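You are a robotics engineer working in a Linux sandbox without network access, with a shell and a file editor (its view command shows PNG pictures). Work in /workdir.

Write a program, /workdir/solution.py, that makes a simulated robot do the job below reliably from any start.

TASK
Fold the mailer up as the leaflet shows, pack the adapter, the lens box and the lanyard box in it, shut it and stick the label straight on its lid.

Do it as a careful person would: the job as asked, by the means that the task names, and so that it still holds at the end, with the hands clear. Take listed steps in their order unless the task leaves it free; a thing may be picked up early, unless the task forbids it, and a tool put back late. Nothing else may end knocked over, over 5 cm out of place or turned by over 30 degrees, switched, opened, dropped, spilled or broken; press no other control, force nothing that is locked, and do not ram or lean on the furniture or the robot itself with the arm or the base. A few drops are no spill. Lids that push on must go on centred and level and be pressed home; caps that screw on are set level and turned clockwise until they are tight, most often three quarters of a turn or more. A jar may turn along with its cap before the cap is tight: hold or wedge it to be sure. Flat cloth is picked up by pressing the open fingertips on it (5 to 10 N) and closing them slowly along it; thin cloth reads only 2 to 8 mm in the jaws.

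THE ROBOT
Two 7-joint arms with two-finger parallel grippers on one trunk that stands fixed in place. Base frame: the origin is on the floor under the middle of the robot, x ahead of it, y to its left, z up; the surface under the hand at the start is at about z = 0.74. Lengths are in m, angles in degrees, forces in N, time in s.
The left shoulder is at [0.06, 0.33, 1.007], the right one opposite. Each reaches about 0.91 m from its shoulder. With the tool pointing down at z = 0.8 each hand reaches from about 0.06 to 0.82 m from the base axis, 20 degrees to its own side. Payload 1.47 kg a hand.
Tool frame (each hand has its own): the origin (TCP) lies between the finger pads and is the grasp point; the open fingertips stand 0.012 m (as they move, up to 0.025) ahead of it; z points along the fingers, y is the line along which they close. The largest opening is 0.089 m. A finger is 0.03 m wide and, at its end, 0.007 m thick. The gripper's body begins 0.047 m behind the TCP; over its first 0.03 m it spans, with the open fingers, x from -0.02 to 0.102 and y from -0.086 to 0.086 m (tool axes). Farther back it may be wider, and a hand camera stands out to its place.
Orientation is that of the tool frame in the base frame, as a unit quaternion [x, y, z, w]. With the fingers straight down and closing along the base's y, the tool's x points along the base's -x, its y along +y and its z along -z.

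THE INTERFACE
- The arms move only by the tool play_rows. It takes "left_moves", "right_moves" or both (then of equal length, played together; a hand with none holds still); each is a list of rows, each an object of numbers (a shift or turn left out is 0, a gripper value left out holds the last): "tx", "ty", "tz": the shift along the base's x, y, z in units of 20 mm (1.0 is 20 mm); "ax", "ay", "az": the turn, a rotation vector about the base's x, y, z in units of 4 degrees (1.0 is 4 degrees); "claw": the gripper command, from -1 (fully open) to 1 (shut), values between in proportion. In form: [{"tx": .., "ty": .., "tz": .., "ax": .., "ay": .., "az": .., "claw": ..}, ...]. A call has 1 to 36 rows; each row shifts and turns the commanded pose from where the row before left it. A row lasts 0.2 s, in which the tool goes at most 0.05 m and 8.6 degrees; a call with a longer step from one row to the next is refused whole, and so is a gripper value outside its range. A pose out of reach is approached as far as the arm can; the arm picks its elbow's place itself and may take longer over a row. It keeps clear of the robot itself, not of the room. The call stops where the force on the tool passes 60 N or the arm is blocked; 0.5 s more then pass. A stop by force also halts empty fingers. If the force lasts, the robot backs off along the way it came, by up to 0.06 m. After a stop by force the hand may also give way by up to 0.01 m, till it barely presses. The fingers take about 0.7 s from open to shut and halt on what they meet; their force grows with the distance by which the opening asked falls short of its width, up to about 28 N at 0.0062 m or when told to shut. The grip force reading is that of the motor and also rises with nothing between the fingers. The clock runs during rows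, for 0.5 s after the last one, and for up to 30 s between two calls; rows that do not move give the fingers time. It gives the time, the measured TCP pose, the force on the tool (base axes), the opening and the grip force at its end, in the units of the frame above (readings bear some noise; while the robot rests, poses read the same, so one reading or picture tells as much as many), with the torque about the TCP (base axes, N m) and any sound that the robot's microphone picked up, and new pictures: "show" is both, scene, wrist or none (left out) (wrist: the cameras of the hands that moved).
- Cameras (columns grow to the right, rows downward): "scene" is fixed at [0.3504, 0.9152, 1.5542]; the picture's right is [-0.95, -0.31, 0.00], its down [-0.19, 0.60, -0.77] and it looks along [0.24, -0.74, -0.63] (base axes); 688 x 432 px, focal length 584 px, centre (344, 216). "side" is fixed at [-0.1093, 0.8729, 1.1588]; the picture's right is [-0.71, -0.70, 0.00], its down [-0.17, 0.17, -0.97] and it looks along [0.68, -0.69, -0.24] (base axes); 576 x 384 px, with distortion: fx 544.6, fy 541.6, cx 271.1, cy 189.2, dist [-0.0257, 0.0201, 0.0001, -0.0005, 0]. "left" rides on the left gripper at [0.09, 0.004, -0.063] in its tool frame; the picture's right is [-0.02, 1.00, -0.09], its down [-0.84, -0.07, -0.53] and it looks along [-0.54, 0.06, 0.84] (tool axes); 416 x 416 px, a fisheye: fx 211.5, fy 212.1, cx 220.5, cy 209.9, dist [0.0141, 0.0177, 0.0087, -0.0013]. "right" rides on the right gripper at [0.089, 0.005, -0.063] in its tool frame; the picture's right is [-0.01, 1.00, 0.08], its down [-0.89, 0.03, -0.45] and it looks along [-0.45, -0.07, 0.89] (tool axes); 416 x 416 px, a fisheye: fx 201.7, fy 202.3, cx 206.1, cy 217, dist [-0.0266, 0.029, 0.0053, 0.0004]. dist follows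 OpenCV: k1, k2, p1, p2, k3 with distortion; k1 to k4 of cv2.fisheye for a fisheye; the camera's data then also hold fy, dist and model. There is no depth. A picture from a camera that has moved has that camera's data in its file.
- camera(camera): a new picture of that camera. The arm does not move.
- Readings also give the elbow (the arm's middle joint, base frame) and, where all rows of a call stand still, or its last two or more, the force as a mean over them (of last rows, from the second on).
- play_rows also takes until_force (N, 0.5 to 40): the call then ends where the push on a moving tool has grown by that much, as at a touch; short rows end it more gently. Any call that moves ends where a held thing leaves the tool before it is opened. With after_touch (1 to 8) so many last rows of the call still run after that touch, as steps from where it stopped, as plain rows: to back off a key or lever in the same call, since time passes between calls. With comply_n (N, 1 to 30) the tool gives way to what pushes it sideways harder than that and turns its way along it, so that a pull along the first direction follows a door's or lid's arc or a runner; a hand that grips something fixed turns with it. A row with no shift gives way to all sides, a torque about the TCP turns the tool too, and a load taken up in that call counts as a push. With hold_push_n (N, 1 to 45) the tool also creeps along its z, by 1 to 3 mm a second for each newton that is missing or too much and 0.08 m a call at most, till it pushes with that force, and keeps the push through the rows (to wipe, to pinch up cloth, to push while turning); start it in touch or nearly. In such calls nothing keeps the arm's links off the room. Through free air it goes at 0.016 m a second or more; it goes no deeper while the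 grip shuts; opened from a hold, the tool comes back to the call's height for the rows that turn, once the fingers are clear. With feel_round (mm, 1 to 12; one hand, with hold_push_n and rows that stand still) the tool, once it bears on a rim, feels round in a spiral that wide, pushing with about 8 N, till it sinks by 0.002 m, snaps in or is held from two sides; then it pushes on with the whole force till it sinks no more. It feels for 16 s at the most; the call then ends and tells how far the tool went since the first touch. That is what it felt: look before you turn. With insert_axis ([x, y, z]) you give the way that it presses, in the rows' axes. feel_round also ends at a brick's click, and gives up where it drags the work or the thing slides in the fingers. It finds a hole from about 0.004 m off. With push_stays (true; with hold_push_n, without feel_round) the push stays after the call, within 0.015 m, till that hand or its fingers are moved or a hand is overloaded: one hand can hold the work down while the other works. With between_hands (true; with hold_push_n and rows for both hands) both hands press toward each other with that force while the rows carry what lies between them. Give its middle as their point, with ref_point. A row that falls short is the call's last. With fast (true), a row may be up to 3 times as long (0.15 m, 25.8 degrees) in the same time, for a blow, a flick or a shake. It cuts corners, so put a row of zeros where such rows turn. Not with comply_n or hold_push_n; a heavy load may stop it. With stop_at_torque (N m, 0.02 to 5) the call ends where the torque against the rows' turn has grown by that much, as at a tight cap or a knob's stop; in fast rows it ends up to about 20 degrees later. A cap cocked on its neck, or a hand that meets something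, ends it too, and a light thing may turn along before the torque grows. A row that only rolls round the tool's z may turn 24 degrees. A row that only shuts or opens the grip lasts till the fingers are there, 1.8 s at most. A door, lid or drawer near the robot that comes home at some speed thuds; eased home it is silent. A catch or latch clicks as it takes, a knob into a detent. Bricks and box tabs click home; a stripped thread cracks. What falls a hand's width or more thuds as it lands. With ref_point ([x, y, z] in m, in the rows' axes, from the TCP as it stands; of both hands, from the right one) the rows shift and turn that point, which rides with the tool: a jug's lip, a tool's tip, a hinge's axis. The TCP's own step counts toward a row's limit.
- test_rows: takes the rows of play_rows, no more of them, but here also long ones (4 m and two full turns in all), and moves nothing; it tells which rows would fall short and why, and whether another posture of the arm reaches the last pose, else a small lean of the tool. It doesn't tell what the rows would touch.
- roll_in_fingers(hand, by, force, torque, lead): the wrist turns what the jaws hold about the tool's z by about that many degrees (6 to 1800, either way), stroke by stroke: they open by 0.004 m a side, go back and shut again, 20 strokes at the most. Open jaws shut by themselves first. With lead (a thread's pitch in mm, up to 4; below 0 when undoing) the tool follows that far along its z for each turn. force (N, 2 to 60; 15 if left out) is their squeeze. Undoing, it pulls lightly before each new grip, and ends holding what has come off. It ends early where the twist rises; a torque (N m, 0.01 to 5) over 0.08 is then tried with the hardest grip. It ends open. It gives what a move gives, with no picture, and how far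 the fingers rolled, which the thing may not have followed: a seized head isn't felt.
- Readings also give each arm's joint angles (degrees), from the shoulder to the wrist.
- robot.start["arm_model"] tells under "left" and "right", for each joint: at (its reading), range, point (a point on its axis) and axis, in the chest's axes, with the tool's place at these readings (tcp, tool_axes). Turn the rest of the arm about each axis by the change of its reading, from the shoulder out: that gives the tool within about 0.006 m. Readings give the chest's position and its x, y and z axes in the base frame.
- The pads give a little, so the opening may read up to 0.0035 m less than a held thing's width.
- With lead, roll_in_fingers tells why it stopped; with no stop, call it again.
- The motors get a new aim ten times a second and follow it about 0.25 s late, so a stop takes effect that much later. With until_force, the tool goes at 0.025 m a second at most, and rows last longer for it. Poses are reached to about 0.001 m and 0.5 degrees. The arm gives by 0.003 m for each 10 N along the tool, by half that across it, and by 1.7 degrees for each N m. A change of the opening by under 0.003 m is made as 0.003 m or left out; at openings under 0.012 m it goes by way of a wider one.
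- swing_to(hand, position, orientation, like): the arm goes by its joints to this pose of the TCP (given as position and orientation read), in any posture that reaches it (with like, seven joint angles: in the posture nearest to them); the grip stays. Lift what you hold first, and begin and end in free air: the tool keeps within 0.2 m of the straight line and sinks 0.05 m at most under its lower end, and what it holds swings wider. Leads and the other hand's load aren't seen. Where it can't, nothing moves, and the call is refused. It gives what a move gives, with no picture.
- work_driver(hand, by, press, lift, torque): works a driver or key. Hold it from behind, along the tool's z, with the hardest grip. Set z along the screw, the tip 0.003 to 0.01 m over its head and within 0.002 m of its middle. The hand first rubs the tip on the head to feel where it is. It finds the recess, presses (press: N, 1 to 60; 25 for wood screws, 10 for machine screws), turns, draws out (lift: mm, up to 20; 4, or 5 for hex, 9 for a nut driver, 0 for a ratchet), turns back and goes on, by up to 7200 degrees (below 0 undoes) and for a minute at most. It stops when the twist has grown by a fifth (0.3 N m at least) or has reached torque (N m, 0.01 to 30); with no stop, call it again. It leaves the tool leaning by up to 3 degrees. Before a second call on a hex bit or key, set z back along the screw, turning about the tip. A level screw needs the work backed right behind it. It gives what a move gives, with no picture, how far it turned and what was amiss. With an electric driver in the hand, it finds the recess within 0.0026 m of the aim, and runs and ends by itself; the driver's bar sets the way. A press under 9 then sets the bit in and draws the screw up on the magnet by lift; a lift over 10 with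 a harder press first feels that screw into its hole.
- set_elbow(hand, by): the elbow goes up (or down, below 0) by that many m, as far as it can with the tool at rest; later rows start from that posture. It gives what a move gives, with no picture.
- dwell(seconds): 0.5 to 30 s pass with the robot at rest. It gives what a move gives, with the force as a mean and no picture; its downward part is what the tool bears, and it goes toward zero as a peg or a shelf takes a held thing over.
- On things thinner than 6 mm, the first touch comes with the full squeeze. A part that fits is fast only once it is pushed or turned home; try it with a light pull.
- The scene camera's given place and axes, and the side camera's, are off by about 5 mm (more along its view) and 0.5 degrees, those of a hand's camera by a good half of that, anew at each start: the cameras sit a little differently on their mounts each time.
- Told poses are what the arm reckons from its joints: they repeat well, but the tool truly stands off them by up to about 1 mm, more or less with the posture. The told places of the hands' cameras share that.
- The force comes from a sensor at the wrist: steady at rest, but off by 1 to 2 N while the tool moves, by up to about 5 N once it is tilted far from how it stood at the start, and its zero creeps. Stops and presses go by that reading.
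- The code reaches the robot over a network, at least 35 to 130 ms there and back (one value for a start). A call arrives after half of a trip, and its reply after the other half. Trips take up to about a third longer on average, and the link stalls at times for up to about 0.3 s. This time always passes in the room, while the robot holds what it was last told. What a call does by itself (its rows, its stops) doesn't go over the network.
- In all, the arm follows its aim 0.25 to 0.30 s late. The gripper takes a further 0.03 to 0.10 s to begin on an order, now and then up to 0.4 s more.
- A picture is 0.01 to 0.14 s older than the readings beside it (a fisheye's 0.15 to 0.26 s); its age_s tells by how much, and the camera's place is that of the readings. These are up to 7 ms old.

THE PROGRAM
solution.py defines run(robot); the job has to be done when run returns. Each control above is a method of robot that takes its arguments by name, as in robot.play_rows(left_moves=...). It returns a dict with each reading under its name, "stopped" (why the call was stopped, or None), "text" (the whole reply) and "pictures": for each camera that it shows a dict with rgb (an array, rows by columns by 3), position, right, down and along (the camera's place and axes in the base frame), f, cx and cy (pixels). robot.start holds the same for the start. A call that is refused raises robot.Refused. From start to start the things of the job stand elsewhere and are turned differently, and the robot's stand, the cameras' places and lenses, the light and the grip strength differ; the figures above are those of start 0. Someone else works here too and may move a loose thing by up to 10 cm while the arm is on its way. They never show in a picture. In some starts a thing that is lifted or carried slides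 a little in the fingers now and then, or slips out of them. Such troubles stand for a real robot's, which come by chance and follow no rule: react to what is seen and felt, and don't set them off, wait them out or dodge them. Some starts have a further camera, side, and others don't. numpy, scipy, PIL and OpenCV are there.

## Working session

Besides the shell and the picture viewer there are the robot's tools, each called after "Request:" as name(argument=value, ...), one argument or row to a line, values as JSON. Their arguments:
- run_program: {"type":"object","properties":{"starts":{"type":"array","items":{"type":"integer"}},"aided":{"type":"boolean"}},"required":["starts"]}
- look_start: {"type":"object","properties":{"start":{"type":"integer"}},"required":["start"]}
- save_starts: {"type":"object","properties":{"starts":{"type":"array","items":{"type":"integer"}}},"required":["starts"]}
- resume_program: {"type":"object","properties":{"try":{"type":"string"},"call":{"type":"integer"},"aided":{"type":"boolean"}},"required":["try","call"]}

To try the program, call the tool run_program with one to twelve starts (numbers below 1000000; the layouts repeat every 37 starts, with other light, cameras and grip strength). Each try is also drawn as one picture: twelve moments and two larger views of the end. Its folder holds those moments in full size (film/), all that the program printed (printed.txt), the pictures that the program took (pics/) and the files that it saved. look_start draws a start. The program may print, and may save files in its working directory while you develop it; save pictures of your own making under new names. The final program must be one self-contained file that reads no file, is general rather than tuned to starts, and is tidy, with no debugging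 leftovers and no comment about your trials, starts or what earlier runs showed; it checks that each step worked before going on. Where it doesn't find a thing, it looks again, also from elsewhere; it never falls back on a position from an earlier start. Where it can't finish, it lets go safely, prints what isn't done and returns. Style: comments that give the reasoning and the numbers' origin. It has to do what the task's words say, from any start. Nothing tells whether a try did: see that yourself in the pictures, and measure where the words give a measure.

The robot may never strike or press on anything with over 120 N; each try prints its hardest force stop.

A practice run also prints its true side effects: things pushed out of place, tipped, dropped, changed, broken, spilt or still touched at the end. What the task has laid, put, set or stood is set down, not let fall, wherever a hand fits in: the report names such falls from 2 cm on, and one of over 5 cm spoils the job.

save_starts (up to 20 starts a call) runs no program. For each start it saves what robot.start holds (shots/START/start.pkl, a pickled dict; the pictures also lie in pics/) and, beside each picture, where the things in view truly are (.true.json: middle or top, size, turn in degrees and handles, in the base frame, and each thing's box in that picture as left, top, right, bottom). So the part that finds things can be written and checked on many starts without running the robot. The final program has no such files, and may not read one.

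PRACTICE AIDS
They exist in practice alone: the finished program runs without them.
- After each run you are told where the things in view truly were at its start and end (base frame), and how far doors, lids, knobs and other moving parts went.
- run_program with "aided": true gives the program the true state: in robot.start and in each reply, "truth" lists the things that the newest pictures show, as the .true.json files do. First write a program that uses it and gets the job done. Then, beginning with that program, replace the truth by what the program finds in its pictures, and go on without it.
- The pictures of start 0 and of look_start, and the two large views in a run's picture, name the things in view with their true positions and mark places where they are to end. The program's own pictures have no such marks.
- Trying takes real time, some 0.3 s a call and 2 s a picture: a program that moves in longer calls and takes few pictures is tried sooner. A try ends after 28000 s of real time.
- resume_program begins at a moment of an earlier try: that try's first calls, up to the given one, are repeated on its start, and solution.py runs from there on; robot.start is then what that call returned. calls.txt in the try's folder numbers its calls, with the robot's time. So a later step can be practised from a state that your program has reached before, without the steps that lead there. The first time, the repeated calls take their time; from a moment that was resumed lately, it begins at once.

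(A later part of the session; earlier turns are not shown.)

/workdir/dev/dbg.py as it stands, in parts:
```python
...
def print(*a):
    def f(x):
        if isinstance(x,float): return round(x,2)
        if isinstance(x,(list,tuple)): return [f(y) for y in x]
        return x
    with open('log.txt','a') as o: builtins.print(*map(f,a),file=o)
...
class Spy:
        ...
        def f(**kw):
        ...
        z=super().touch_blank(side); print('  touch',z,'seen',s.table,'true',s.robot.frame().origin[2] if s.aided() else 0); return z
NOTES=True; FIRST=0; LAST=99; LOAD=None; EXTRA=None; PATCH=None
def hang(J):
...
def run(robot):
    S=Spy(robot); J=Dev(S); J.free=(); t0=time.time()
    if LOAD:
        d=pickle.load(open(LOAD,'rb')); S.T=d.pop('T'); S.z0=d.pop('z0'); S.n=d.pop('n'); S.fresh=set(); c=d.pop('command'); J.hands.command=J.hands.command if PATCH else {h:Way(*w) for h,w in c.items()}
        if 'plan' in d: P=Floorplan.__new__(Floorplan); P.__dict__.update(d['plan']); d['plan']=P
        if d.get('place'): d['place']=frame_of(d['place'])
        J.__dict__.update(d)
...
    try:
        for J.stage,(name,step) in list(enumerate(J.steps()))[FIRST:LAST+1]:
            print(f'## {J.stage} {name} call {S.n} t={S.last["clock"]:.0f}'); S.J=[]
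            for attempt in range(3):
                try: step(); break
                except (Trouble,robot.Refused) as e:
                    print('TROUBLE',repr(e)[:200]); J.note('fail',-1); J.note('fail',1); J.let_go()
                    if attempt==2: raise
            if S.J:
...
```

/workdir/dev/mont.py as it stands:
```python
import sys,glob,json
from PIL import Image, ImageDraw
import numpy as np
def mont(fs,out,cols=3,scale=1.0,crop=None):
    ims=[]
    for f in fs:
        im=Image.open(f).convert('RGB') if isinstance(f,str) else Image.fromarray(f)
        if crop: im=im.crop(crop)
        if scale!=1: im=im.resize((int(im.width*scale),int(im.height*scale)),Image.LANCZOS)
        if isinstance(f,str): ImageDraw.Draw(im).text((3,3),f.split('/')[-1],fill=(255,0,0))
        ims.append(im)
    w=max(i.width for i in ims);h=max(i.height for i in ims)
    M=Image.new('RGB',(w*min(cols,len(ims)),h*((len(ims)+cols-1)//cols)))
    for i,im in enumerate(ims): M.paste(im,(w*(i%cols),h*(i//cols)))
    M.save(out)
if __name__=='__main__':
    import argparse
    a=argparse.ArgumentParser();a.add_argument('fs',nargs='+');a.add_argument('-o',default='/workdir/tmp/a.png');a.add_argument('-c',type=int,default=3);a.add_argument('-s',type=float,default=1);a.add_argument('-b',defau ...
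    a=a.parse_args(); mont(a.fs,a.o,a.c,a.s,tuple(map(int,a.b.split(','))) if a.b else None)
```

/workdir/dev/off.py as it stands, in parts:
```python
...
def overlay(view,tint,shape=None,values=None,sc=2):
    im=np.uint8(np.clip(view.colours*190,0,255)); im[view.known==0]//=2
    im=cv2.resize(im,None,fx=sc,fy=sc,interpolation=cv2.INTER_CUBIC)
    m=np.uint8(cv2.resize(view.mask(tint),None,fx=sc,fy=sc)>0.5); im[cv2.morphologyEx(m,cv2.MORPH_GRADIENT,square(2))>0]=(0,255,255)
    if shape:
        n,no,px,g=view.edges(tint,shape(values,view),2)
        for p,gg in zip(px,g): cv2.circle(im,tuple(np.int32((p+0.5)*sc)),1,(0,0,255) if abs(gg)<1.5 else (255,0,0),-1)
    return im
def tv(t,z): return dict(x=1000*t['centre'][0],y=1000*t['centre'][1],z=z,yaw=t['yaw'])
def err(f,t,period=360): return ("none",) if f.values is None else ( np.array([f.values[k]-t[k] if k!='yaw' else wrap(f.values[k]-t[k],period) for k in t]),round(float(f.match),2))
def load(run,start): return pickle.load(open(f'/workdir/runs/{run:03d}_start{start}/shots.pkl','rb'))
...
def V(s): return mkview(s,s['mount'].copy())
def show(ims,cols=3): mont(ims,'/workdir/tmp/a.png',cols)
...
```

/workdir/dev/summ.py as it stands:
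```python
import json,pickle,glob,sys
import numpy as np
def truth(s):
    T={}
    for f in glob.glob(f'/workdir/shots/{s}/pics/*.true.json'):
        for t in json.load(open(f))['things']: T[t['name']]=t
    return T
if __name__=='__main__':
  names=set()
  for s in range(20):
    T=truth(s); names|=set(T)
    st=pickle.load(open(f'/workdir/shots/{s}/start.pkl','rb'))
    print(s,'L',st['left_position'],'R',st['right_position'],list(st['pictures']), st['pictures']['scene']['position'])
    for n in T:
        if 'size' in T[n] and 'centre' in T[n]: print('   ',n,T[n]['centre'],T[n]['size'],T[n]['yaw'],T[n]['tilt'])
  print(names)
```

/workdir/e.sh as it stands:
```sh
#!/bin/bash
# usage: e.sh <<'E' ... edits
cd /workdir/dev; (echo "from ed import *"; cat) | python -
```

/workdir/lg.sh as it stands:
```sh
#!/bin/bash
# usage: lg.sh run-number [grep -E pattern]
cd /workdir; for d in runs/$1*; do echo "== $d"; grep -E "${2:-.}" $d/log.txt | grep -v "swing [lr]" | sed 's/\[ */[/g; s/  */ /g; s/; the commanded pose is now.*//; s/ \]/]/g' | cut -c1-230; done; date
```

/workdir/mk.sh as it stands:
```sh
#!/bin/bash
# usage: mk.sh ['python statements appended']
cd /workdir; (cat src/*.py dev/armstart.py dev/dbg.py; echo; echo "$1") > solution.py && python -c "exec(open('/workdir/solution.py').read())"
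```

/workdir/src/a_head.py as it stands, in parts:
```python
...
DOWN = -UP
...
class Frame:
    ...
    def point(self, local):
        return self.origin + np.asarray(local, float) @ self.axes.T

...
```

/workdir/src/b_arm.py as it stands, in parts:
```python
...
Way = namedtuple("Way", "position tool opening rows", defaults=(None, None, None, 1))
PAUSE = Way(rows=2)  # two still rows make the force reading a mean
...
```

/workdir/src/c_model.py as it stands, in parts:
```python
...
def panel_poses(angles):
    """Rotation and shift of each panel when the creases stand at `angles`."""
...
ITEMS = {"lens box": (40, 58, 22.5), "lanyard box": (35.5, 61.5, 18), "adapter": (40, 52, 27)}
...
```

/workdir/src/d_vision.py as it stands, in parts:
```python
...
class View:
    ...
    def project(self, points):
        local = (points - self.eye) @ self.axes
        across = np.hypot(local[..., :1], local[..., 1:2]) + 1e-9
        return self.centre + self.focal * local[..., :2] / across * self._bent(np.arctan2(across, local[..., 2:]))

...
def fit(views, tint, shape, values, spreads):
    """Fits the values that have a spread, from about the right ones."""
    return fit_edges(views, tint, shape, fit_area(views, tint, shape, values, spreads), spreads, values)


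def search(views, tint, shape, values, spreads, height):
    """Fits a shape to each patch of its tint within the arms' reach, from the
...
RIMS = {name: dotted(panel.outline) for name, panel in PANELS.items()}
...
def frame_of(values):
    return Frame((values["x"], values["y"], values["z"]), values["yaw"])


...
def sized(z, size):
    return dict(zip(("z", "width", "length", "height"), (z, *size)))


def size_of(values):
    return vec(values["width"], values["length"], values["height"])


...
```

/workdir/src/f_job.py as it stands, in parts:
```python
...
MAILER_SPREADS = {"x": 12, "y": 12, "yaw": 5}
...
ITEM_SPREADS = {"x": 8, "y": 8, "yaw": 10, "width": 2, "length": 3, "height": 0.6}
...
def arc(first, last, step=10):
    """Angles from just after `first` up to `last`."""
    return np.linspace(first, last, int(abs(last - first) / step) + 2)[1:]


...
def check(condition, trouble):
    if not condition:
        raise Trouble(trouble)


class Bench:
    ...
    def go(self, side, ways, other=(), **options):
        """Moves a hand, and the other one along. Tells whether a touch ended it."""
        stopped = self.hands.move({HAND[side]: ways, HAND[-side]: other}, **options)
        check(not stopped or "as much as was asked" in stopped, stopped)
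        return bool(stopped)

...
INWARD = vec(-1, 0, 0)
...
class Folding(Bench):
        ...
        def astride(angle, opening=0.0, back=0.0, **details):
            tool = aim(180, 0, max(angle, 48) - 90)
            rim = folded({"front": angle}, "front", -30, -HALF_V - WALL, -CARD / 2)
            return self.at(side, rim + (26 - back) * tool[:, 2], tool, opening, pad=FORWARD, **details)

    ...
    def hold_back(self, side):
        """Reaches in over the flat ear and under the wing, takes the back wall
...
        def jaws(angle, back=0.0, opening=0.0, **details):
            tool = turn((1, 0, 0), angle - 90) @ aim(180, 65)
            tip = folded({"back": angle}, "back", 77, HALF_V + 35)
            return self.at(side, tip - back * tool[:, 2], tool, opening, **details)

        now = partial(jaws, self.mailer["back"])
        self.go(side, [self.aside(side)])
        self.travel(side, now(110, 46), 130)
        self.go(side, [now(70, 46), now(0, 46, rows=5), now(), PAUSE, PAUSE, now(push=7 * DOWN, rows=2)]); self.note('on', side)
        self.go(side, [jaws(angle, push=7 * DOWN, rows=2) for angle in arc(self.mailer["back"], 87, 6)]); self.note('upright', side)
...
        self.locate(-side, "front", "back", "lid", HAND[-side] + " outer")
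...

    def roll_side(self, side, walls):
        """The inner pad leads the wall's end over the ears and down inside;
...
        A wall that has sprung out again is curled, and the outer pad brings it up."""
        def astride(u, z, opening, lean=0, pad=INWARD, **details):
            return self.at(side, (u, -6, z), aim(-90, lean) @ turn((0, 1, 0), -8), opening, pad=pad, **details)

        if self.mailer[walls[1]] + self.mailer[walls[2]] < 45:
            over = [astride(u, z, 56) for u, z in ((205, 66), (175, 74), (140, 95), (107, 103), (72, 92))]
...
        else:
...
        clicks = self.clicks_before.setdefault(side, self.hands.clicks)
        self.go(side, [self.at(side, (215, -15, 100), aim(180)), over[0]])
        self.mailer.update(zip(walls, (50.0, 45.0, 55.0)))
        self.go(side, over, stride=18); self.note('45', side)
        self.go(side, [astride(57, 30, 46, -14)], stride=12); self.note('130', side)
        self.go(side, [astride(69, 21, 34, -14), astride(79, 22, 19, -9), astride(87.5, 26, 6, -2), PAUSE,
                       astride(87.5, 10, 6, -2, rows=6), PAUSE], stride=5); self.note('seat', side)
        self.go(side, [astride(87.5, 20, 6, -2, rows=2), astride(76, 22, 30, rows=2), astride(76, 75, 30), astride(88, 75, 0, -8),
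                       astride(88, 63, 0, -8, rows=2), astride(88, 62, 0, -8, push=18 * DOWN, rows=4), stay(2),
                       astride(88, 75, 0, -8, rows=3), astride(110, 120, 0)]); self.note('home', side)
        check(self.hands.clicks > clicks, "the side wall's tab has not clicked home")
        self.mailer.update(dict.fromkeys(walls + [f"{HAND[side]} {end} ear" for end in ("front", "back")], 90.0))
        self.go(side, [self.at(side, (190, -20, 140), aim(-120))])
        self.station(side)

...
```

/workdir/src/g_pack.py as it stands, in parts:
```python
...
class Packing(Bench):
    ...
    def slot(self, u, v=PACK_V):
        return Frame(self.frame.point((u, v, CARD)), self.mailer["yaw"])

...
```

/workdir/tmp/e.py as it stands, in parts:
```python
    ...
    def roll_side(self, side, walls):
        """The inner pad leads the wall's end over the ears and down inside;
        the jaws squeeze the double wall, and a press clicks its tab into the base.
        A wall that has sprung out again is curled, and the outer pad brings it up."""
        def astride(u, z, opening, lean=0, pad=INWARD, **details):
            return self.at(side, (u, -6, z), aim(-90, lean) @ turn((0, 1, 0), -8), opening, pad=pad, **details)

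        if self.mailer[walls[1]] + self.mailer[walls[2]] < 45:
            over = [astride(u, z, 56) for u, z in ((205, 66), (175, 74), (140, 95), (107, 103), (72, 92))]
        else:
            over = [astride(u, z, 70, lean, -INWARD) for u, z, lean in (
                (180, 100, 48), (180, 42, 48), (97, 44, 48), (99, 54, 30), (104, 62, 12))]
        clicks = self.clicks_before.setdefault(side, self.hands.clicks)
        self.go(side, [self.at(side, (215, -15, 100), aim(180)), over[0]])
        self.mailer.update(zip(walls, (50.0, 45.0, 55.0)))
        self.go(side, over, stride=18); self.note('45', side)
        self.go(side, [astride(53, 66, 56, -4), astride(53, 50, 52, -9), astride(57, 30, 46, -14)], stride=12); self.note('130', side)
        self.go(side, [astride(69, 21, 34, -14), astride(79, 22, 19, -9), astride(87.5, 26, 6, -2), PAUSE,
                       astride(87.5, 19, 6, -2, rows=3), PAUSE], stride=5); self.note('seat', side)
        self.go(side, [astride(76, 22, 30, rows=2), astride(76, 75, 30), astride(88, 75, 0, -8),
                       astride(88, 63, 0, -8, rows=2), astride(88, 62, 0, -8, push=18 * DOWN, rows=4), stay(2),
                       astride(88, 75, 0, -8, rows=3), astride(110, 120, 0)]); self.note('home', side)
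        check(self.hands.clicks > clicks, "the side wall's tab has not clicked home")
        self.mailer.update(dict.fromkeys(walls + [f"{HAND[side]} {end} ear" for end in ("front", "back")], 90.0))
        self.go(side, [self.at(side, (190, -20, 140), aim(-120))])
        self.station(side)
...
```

```bash
cd /workdir && ./e.sh <<'E'
sub('f','now(), now(push=7 * DOWN, rows=2)]); self','now(), PAUSE, PAUSE, now(push=7 * DOWN, rows=2)]); self',
'arc(self.mailer["back"], 92, 6)]','arc(self.mailer["back"], 87, 6)]','''self.mailer["back"] = 89.0
''','''self.mailer["back"] = 87.0
''','''        # At less than this, its ear lifts the side wall's tab out of reach of the slot.
        check(self.mailer["back"] > 83, "the back wall does not come upright")
        return jaws(89)''','''        check(self.mailer["back"] > 81, "the back wall does not come upright")
        return jaws(87)''',
'''        by its end and sets it upright. Returns the grip."""
        def jaws(angle''','''        by its end and sets it up. Under 82 degrees its ear is in the side wall's
        way, and over 90 the wing is. Returns the grip."""
        def jaws(angle''',
'''            over = [astride(u, z, 56) for u, z in ((205, 66), (175, 74), (140, 95), (107, 103), (72, 92))]
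        else:
            over = [astride(u, z, 70, lean, -INWARD) for u, z, lean in (
                (180, 100, 48), (180, 42, 48), (97, 44, 48), (99, 54, 30), (104, 62, 12))]
''','''            over = [astride(u, z, 56) for u, z in ((205, 66), (175, 74), (140, 95), (107, 103), (72, 92))]
            over += [astride(53, 66, 56, -4, rows=3), astride(53, 50, 52, -9, rows=2)]
        else:
            over = [astride(*place, pad=-INWARD, rows=2) for place in (
                (180, 100, 70, 48), (180, 42, 70, 48), (96, 43, 70, 48), (96, 43, 62, 30), (96, 44, 52, 8))]
''','''[astride(53, 66, 56, -4), astride(53, 50, 52, -9), astride(57, 30, 46, -14)], stride=12)''','''[astride(57, 30, 46, -14)], stride=12)''',
'''astride(87.5, 19, 6, -2, rows=3), PAUSE], stride=5)''','''astride(87.5, 10, 6, -2, rows=6), PAUSE], stride=5)''',
'''self.go(side, [astride(76, 22, 30, rows=2), astride(76, 75, 30),''','''self.go(side, [astride(87.5, 20, 6, -2, rows=2), astride(76, 22, 30, rows=2), astride(76, 75, 30),''',
'''        the jaws squeeze the double wall, and a press clicks its tab into the base.
''','''        the jaws squeeze the double wall and drag its tab into the base's slot,
        and a press from above clicks it home.
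''')
sub('/workdir/dev/dbg.py',"J.hands.command={h:Way(*w) for h,w in d.pop('command').items()}","c=d.pop('command'); J.hands.command=J.hands.command if PATCH else {h:Way(*w) for h,w in c.items()}",
"        J.__dict__.update(d)\n","        J.__dict__.update(d)\n        if PATCH: PATCH(J)\n","EXTRA=None","EXTRA=None; PATCH=None")
E
./mk.sh 'FIRST=5;LOAD="/workdir/runs/075_start3/state5.pkl";EXTRA=hang;PATCH=lambda J:(setattr(J.robot,"n",202),J.mailer.update({"left outer":50,"left top":45,"left inner":55,"left front ear":85,"left back ear":85}))'; sed -n '200,204p' runs/076_start3/calls.txt | cut -c1-120
```

```text
200 399.3 s play_rows
201 400.4 s dwell
202 400.5 s camera
203 404.6 s play_rows
204 406.4 s play_rows
```

Request:
resume_program(
  try="076_start3",
  call=202,
  aided=true,
)

```text
start 3: the program ran to its end; ended at 977 s after 329 calls; force stops 0; side effects: none; picture: runs/077_start3/film.png
truly, at the start (base frame, m): mailer middle [0.532, 0.009, 0.741], turned -115.0 degrees; adapter middle [0.497, 0.399, 0.756], turned 119.0 degrees; mailer inside top [0.535, 0.008, 0.743], turned -115.0 degrees; lens box middle [0.401, 0.361, 0.755], turned 22.0 degrees; lanyard box middle [0.597, 0.384, 0.752], turned -85.0 degrees; label middle [0.628, -0.334, 0.815], turned -52.0 degrees; mailer right front ear middle [0.418, -0.058, 0.741], turned to -0.0 degrees (shut 90.0, open 0.0); mailer right outer wall middle [0.479, -0.101, 0.741], turned to -0.0 degrees (shut 90.0, open 0.0); mailer right wall top middle [0.466, -0.131, 0.741], turned to -0.0 degrees (shut 90.0, open 0.0); mailer front wall middle [0.464, 0.042, 0.741], turned to 0.0 degrees (shut 90.0, open 0.0); mailer right inner wall middle [0.452, -0.159, 0.741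], turned to -0.0 degrees (shut 90.0, open 0.0); mailer right back ear middle [0.552, -0.122, 0.741], turned to 0.0 degrees (shut 90.0, open 0.0); mailer back wall middle [0.6, -0.023, 0.741], turned to -0.0 degrees (shut 90.0, open 0.0); picking tray middle [0.505, 0.377, 0.744], turned -78.0 degrees; mailer right lid wing middle [0.623, -0.147, 0.741], turned to 0.0 degrees (shut 90.0, open 0.0); mailer left front ear middle [0.512, 0.14, 0.741], turned to -0.0 degrees (shut 90.0, open 0.0)
truly, at the end (base frame, m): mailer middle [0.486, 0.049, 0.741], turned -7.0 degrees; adapter middle [0.478, 0.054, 0.755], turned -8.0 degrees; mailer inside top [0.486, 0.053, 0.743], turned -7.0 degrees; lens box middle [0.539, 0.051, 0.754], turned 1.0 degrees; lanyard box middle [0.425, 0.06, 0.751], turned 171.0 degrees; label middle [0.628, -0.334, 0.815], turned -52.0 degrees; mailer tuck flap middle [0.481, 0.006, 0.852], turned to 65.4 degrees (shut 90.0, open 0.0); mailer lid middle [0.487, 0.062, 0.83], turned to 45.5 degrees (shut 90.0, open 0.0); mailer right lid wing middle [0.566, 0.039, 0.815], turned to 93.8 degrees (shut 90.0, open 0.0); mailer left lid wing middle [0.407, 0.057, 0.815], turned to 97.5 degrees (shut 90.0, open 0.0); mailer right wall top middle [0.575, 0.039, 0.799], turned to 94.8 degrees (shut 90.0, open 0.0); mailer left wall top middle [0.396, 0.059, 0.799], turned to 94.1 degrees (shut 90.0, open 0.0); mailer back wall middle [0.491, 0.095, 0.77], turned to 90.9 degrees (shut 90.0, open 0.0); mailer front wall middle [0.48, 0.002, 0.77], turned to 89.4 degrees (shut 90.0, open 0.0); mailer right inner wall middle [0.571, 0.039, 0.77], turned to 84.5 degrees (shut 90.0, open 0.0); label feeder middle [0.67, -0.301, 0.777], turned -52.0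 degrees
truly, parts that move: mailer right front ear turns from 90 (shut) to 0 (open) degrees: -0 at the start, -12.8 to 152.5 on the way, 89.4 at the end; mailer right outer wall turns from 90 (shut) to 0 (open) degrees: -0 at the start, -0 to 90.4 on the way, 89.5 at the end; mailer right wall top turns from 90 (shut) to 0 (open) degrees: -0 at the start, -0.2 to 99.6 on the way, 94.8 at the end; mailer front wall turns from 90 (shut) to 0 (open) degrees: 0 at the start, 0 to 89.5 on the way, 89.4 at the end; mailer right inner wall turns from 90 (shut) to 0 (open) degrees: -0 at the start, -0 to 92.1 on the way, 84.5 at the end; mailer right back ear turns from 90 (shut) to 0 (open) degrees: 0 at the start, -0.6 to 156.9 on the way, 89.4 at the end; mailer back wall turns from 90 (shut) to 0 (open) degrees: -0 at the start, -0 to 92.1 on the way, 90.9 at the end; mailer right lid wing turns from 90 (shut) to 0 (open) degrees: 0 at the start, -3.9 to 165.3 on the way, 93.8 at the end
```

```bash
cd /workdir && ./lg.sh 077 | grep -vE " (front ear|back ear|under|90) " | sed 's/ RW=-[0-9]*//'
```

```text
== runs/077_start3
## 5 fold the left side call 202 t=400
 206 loc l m0.86/234 mv [-2 7 -6] d[-0.5 -0.6 -0.3] t0 LBE=78 LI=62(65) LO=50(51) LT=36(31) F(83) B(81) lid(-2) 
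 213 on R [73 52 35] w2.9 [-2 0 6] d[-1.5 -1.6 0.7] t0 
 215 upright R [74 48 36] w2.9 [-2 1 6] d[-1.5 -0.6 -0.3] t0 B=87 
 217 loc l m0.79/212 mv [0 0 0] d[-1.5 -0.3 -0.6] t0 B=87(85) lid=-0(3) F(83) LO(49) 
 220 45 L [-73 -5 47] w52.3 [0 0 0] R [74 48 36] w3.1 [-1 1 6] d[-1.5 -0.3 -0.6] t0 LI=74 LO=84 
 222 130 L [-81 -4 36] w45.1 [1 1 1] R [74 48 35] w2.9 [-2 0 7] d[-1.5 0.7 -0.6] t0 LI=91 LO=86 
 [223] play_rows: ['heard: click']
 224 seat L [-89 -4 17] w9.6 [0 1 15] R [74 48 35] w2.9 [-2 0 6] d[-0.5 -0.3 0.4] t0 LBE=90 LFE=90 LI=100 LO=90 LT=80 
 226 home L [-111 -5 119] w0.0 [0 0 0] R [75 48 35] w3.1 [-1 0 7] d[-0.5 -0.3 -0.6] t0 LT=95 
## 6 fold the right side call 231 t=461
 237 loc r m0.77/192 mv [1 1 0] d[-0.3 -0.1 0.1] t0 RI=1(1) RO=0(0) RT=1(2) F(87) B(87) lid(0) 
 245 loc r m0.79/193 mv [0 1 0] d[-0.5 0.5 -0.4] t0 RI=1(1) RO=0(-0) RT=1(3) F(88) B(87) lid(0) 
 258 loc r m0.79/164 mv [-1 -1 0] d[-1.1 -0.2 -0.2] t0 B=90(88) F=89(88) lid=-0(-0) 
ears [84, 88]
 266 loc r m0.80/177 mv [1 0 0] d[-0.2 -1.3 -0.] t1 B=90(87) F=89(88) lid=-0(2) RI=1(-2) RO(47) RT(0) 
 269 45 L [-46 -47 25] w2.9 [-1 0 9] R [78 -7 55] w53.5 [1 0 2] d[-0.2 -0.3 -0.] t0 RBE=90 RFE=90 RI=10 RO=90 RT=97 
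 271 130 L [-46 -47 25] w2.9 [0 0 9] R [78 -7 36] w47.5 [0 0 3] d[-0.2 -0.3 -0.] t0 RBE=90 RFE=90 RI=37 RO=90 RT=100 
 [272] play_rows: ['heard: click']
 273 seat L [-45 -48 24] w3.1 [-2 1 8] R [90 -6 18] w10.1 [3 -1 17] d[1.8 -2.3 -0.] t0 RBE=90 RFE=90 RI=92 RO=90 RT=88 
 275 home L [-46 -47 24] w2.9 [0 0 7] R [109 -7 119] w0.0 [0 0 0] d[-0.2 -0.3 -0.] t0 RO=90 RT=95 
 pose [494.7 29.2 739.8] -90.03
## 7 pack the lens box call 281 t=562
 292 gripped lens box L [-332 -94 12] w42.0 [0 -1 6] d[0.8 0.7 -0.] t0 
 299 loc r m0.88/226 mv [-1 -1 0] d[-0.2 -0.4 -0.2] t0 F(88) B(88) lid(1) 
 301 over L [40 -6 87] w41.5 [0 1 0] d[-0.2 -0.4 -0.2] t0 len[40 -6 90]y-5t0
 303 set L [39 2 11] w41.5 [0 0 0] d[-1.2 -0.4 -0.2] t0 len[39 3 14]y-4t0
 309 loc r m0.90/232 mv [2 -1 0] d[-0.2 -1.1 0.1] t0 F(88) B(88) lid(1) len[39 2 14]y-4t0
in box 0.89 [40.7 4.1 25.3]
## 8 pack the lanyard box call 309 t=604
 320 gripped lanyard box L [-361 105 10] w33.1 [0 0 0] d[-0.2 -1.1 0.1] t0 len[39 2 14]y-4t0
 326 loc r m0.88/232 mv [0 0 0] d[-0.2 -0.8 0.] t0 F(88) B(88) lid(1) len[39 2 14]y-4t0
 328 over L [-45 -5 87] w32.9 [0 0 0] d[-0.2 -0.8 0.] t0 len[39 2 14]y-4t0 lan[-45 -8 90]y0t0
 330 set L [-42 3 8] w32.9 [0 0 0] d[1.8 -0.8 0.] t0 len[39 3 14]y-4t0 lan[-43 1 11]y0t0
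 336 loc r m0.91/226 mv [-6 0 0] d[-0.9 -0.1 -0.4] t0 F(88) B(88) lid(0) len[39 3 14]y-4t0 lan[-42 2 11]y0t0
in box 0.82 [-37.8 1.9 20.8]
## 9 make room in the mailer call 336 t=648
 339 loc r m0.88/226 mv [0 0 0] d[-0.9 -0.3 -0.4] t0 F(88) B(88) lid(1) len[39 3 14]y-4t0 lan[-42 2 11]y0t0
 343 spread L [-6 2 43] w49.9 [0 0 0] d[-0.9 -0.3 0.6] t0 len[54 4 14]y4t0 lan[-58 1 11]y-1t0
## 10 pack the adapter call 344 t=663
 355 gripped adapter L [-369 0 14] w43.2 [0 1 0] d[-0.9 -0.3 0.6] t0 len[54 4 14]y4t0 lan[-58 1 11]y-1t0
 361 loc r m0.89/227 mv [0 0 0] d[-0.6 -0.5 0.6] t0 F(88) B(88) lid(1) len[54 4 14]y4t0 lan[-58 1 11]y-1t0
 363 over L [-5 -6 88] w43.2 [0 0 0] d[-0.6 -0.5 0.6] t0 len[54 4 14]y4t0 lan[-58 1 11]y-1t0 ada[-6 -6 89]y1t0
 365 set L [-6 2 14] w43.2 [0 0 0] d[-1.6 -0.5 0.6] t0 len[54 4 14]y4t0 lan[-58 2 11]y-1t0 ada[-6 2 15]y1t0
 371 loc r m0.88/233 mv [1 0 0] d[-0.7 -0.4 0.5] t0 F(88) B(88) lid(1) len[54 4 14]y4t0 lan[-58 2 11]y-1t0 ada[-6 2 15]y1t0
in box 1.02 [-3.2 2.1 29.8]
 limits LJ7=170
## 11 fold the right wing call 371 t=708
 377 loc r m0.83/181 mv [1 1 0] d[-0.1 0.8 0.1] t0 F(88) B(87) lid(2) 
 381 swept L [-30 -47 37] w3.1 [-1 0 6] R [49 43 106] w12.5 [-1 0 1] d[0.9 -0.2 -0.9] t0 RW=165 
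 384 loc r m0.90/108 mv [-1 -1 0] d[-1.1 0.2 0.4] t0 B=90(90) lid=-1(-4) 
wing 96
## 12 fold the left wing call 386 t=741
 393 loc l m0.89/169 mv [1 -1 0] d[0.6 -1.2 0.1] t0 F(88) B(90) lid(-3) 
 397 swept L [-51 41 106] w12.7 [-2 1 0] R [30 -47 38] w3.1 [2 0 9] d[-2.3 -2.3 1.1] t0 LW=164 
 400 loc l m0.91/109 mv [1 0 -1] d[0.2 -1.6 -0.6] t0 B=90(90) lid=-1(-3) 
wing 4
TROUBLE Trouble('the wing does not stay in')
 403 fail L [-199 0 125] w0.0 [0 1 0] d[0.2 -0.6 -0.6] t0 
 404 fail R [190 -72 130] w31.9 [-1 0 1] d[0.2 -0.6 -0.6] t0 
 418 loc l m0.92/167 mv [0 0 0] d[0. -0.4 -0.2] t0 F(88) B(91) lid(-3) 
 422 swept L [-50 42 106] w12.0 [-1 0 1] R [31 -48 37] w3.1 [3 0 7] d[-1.9 -1.5 0.8] t0 LW=165 
 425 loc l m0.90/111 mv [1 -1 0] d[0.7 -1.2 -0.7] t0 B=90(90) lid=-0(-3) 
wing 102
## 13 crease the tuck call 427 t=818
 431 loc l m0.91/167 mv [0 0 0] d[0.6 -0.8 -0.4] t0 LW=98 F(88) B(90) lid(-2) tuck(-2) 
 436 loc l m0.93/166 mv [0 0 0] d[0.7 -0.7 -0.4] t0 LW=98 B(90) lid(-2) tuck(-2) 
 441 pinched L [-59 52 181] w3.1 [1 0 2] d[2.6 2.4 0.6] t0 LW=98 
 444 tuck L [-60 -25 123] w3.1 [-1 -3 1] d[1.8 -2.7 0.6] t0 LW=97 lid=26 tuck=91 
 446 lid L [-58 -51 103] w2.9 [-1 -2 4] d[2.7 0.4 0.6] t0 LW=97 tuck=72 
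 452 loc l m0.88/155 mv [-3 -5 1] d[-0.2 -0.9 0.2] t0 LW=97 B(90) lid(25) tuck(47) 
## 14 shut the lid call 452 t=871
 456 loc l m0.92/146 mv [0 0 0] d[-0.2 -0.9 0.1] t0 LW=97 B(90) lid(25) tuck(47) 
 459 on L [4 -14 136] w57.1 [0 0 1] d[2.7 1.2 0.1] t0 LW=97 lid=32 tuck=59 
 [460] STOP stopped in row 13 (left hand): the held thing left the tool
 462 114 L [4 -9 92] w41.5 [0 -3 3] R [20 62 22] w0.0 [-1 4 1] d[2.8 -0.7 2.1] t0 LW=97 lid=48 tuck=118 
 464 in L [3 -16 74] w41.3 [1 -3 2] R [19 62 22] w0.0 [-1 4 1] d[2.8 0.3 2.1] t0 LW=97 lid=64 tuck=117 
 466 down L [4 -21 66] w50.4 [-1 1 13] d[1.6 2.2 3.1] t0 LW=97 lid=78 tuck=100 
 [467] STOP stopped in row 5 (left hand): the held thing left the tool
 472 loc l m0.75/136 mv [-22 4 265] d[1.3 -0.3 179.6] t0 LW=97 lid=52(85) tuck=66 
 474 home L [3 21 67] w0.0 [-1 -1 27] d[1.4 -1.3 -178.4] t0 LW=99 lid=78 tuck=65 
 490 loc l m0.82/259 mv [5 5 -181] d[0.8 0.8 0.1] t0 LW=98 lid=46(79) tuck=65 
TROUBLE Trouble('the lid is not down')
 491 fail L [6 6 115] w0.0 [0 -1 0] d[0.8 0.8 0.1] t0 LW=98 lid=46 tuck=65 
 492 fail R [89 -197 120] w0.0 [1 1 1] d[0.8 0.8 0.1] t0 LW=98 lid=46 tuck=65 
 503 loc l m0.77/153 mv [0 -2 0] d[0.4 -1.1 0.] t0 LW=98 lid=47(46) tuck=65 
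TROUBLE Trouble('the tuck has not stayed in')
 504 fail L [2 2 114] w0.0 [0 0 0] d[0.4 -1.1 0.] t0 LW=98 tuck=65 
 505 fail R [123 -271 176] w16.1 [0 2 1] d[0.4 -1.1 0.] t0 LW=98 tuck=65 
 [514] play_rows: ['right hand out of reach, approached as far as the arm can: row 6 (row 6: the arm is stretched; short by 0.013 m and 2.0 degrees)']
 [515] play_rows: ['right hand out of reach, approached as far as the arm can: row 1 (row 1: the arm is stretched; short by 0.023 m and 4.0 degrees)']
 [515] REFUSED swing_to it found no way there; nothing moved
 [516] play_rows: ['right hand out of reach, approached as far as the arm can: row 1 (row 1: the arm is stretched; short by 0.038 m and 8.0 degrees)']
TROUBLE Trouble('out of reach, approached as far as the arm can: row 1 (row 1: the arm is stretched; short by 0.038 m and 8.0 degrees')
 517 fail L [1 4 213] w16.1 [0 -1 0] d[-1.8 0.7 0.] t0 LW=98 tuck=65 
 518 fail R [165 -180 196] w28.1 [0 1 0] d[-1.8 0.7 0.] t0 LW=98 tuck=65 
 [525] play_rows: ['right hand out of reach, approached as far as the arm can: row 1 (row 1: the arm is stretched; short by 0.014 m and 0.0 degrees)']
 [526] play_rows: ['right hand out of reach, approached as far as the arm can: row 1 (row 1: the arm is stretched; short by 0.03 m and 0.0 degrees)']
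 [527] play_rows: ['right hand out of reach, approached as far as the arm can: row 1 (row 1: the arm is stretched; short by 0.031 m and 0.0 degrees)']
FAILED Trouble('out of reach, approached as far as the arm can: row 1 (row 1: the arm is stretched; short by 0.038 m and 8.0 degrees')
 530 fail L [2 6 213] w31.9 [1 0 0] d[-1.8 0.7 0.] t0 LW=98 tuck=65 
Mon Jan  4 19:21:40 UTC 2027
```

```bash
cd /workdir/dev && cat > ../tmp/t.py <<'E'
exec(open('/workdir/dev/off.py').read())
ims=[]; S=load(77,3); print([(s['n'],s['stage']) for s in S if s['stage'] in(7,12,14)])
for s in S:
    if s['n'] in(400,425):
        v=V(s); M=fit([v],'card',mailer_shape,s['prior'],{**MAILER_SPREADS,'back':8,'lid':8}).values; im=overlay(v,'card',sc=3)
        for a,c in((4,(255,0,0)),(96,(0,0,255))):
            R,t=panel_poses({**M,'left wing':a})['left wing']
            for p in v.project(frame_of(M).point(RIMS['left wing']@R.T+t)): cv2.circle(im,tuple(np.int32((p+.5)*3)),1,c,-1)
        ims.append(im[:450,300:850])
    if s['stage']==7 and s['hand']=='left':
        v=V(s); z=s['prior']['z']+4; f=search([v],'lens box',block_shape,sized(z,ITEMS['lens box']),ITEM_SPREADS,15)
        print(s['n'],err(f,tv(s['T']['lens box'],z),180),size_of(f.values)); c=np.int32(3*v.project(frame_of(f.values).origin)); last=overlay(v,'lens box',block_shape,f.values,3)[c[1]-225:c[1]+225,c[0]-275:c[0]+275]
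show(ims+[last],3)
E
python ../tmp/t.py
```

```text
[(284, 7), (288, 7), (299, 7), (309, 7), (393, 12), (400, 12), (418, 12), (425, 12), (456, 14), (471, 14), (479, 14), (482, 14), (485, 14), (488, 14), (503, 14)]
284 (array([-1.4,  0.3,  0. ,  1.2]), 0.89) [38.5 59.  22.7]
288 (array([-0.7,  1. ,  0. , -0.9]), 0.92) [40.3 57.4 23.2]
```

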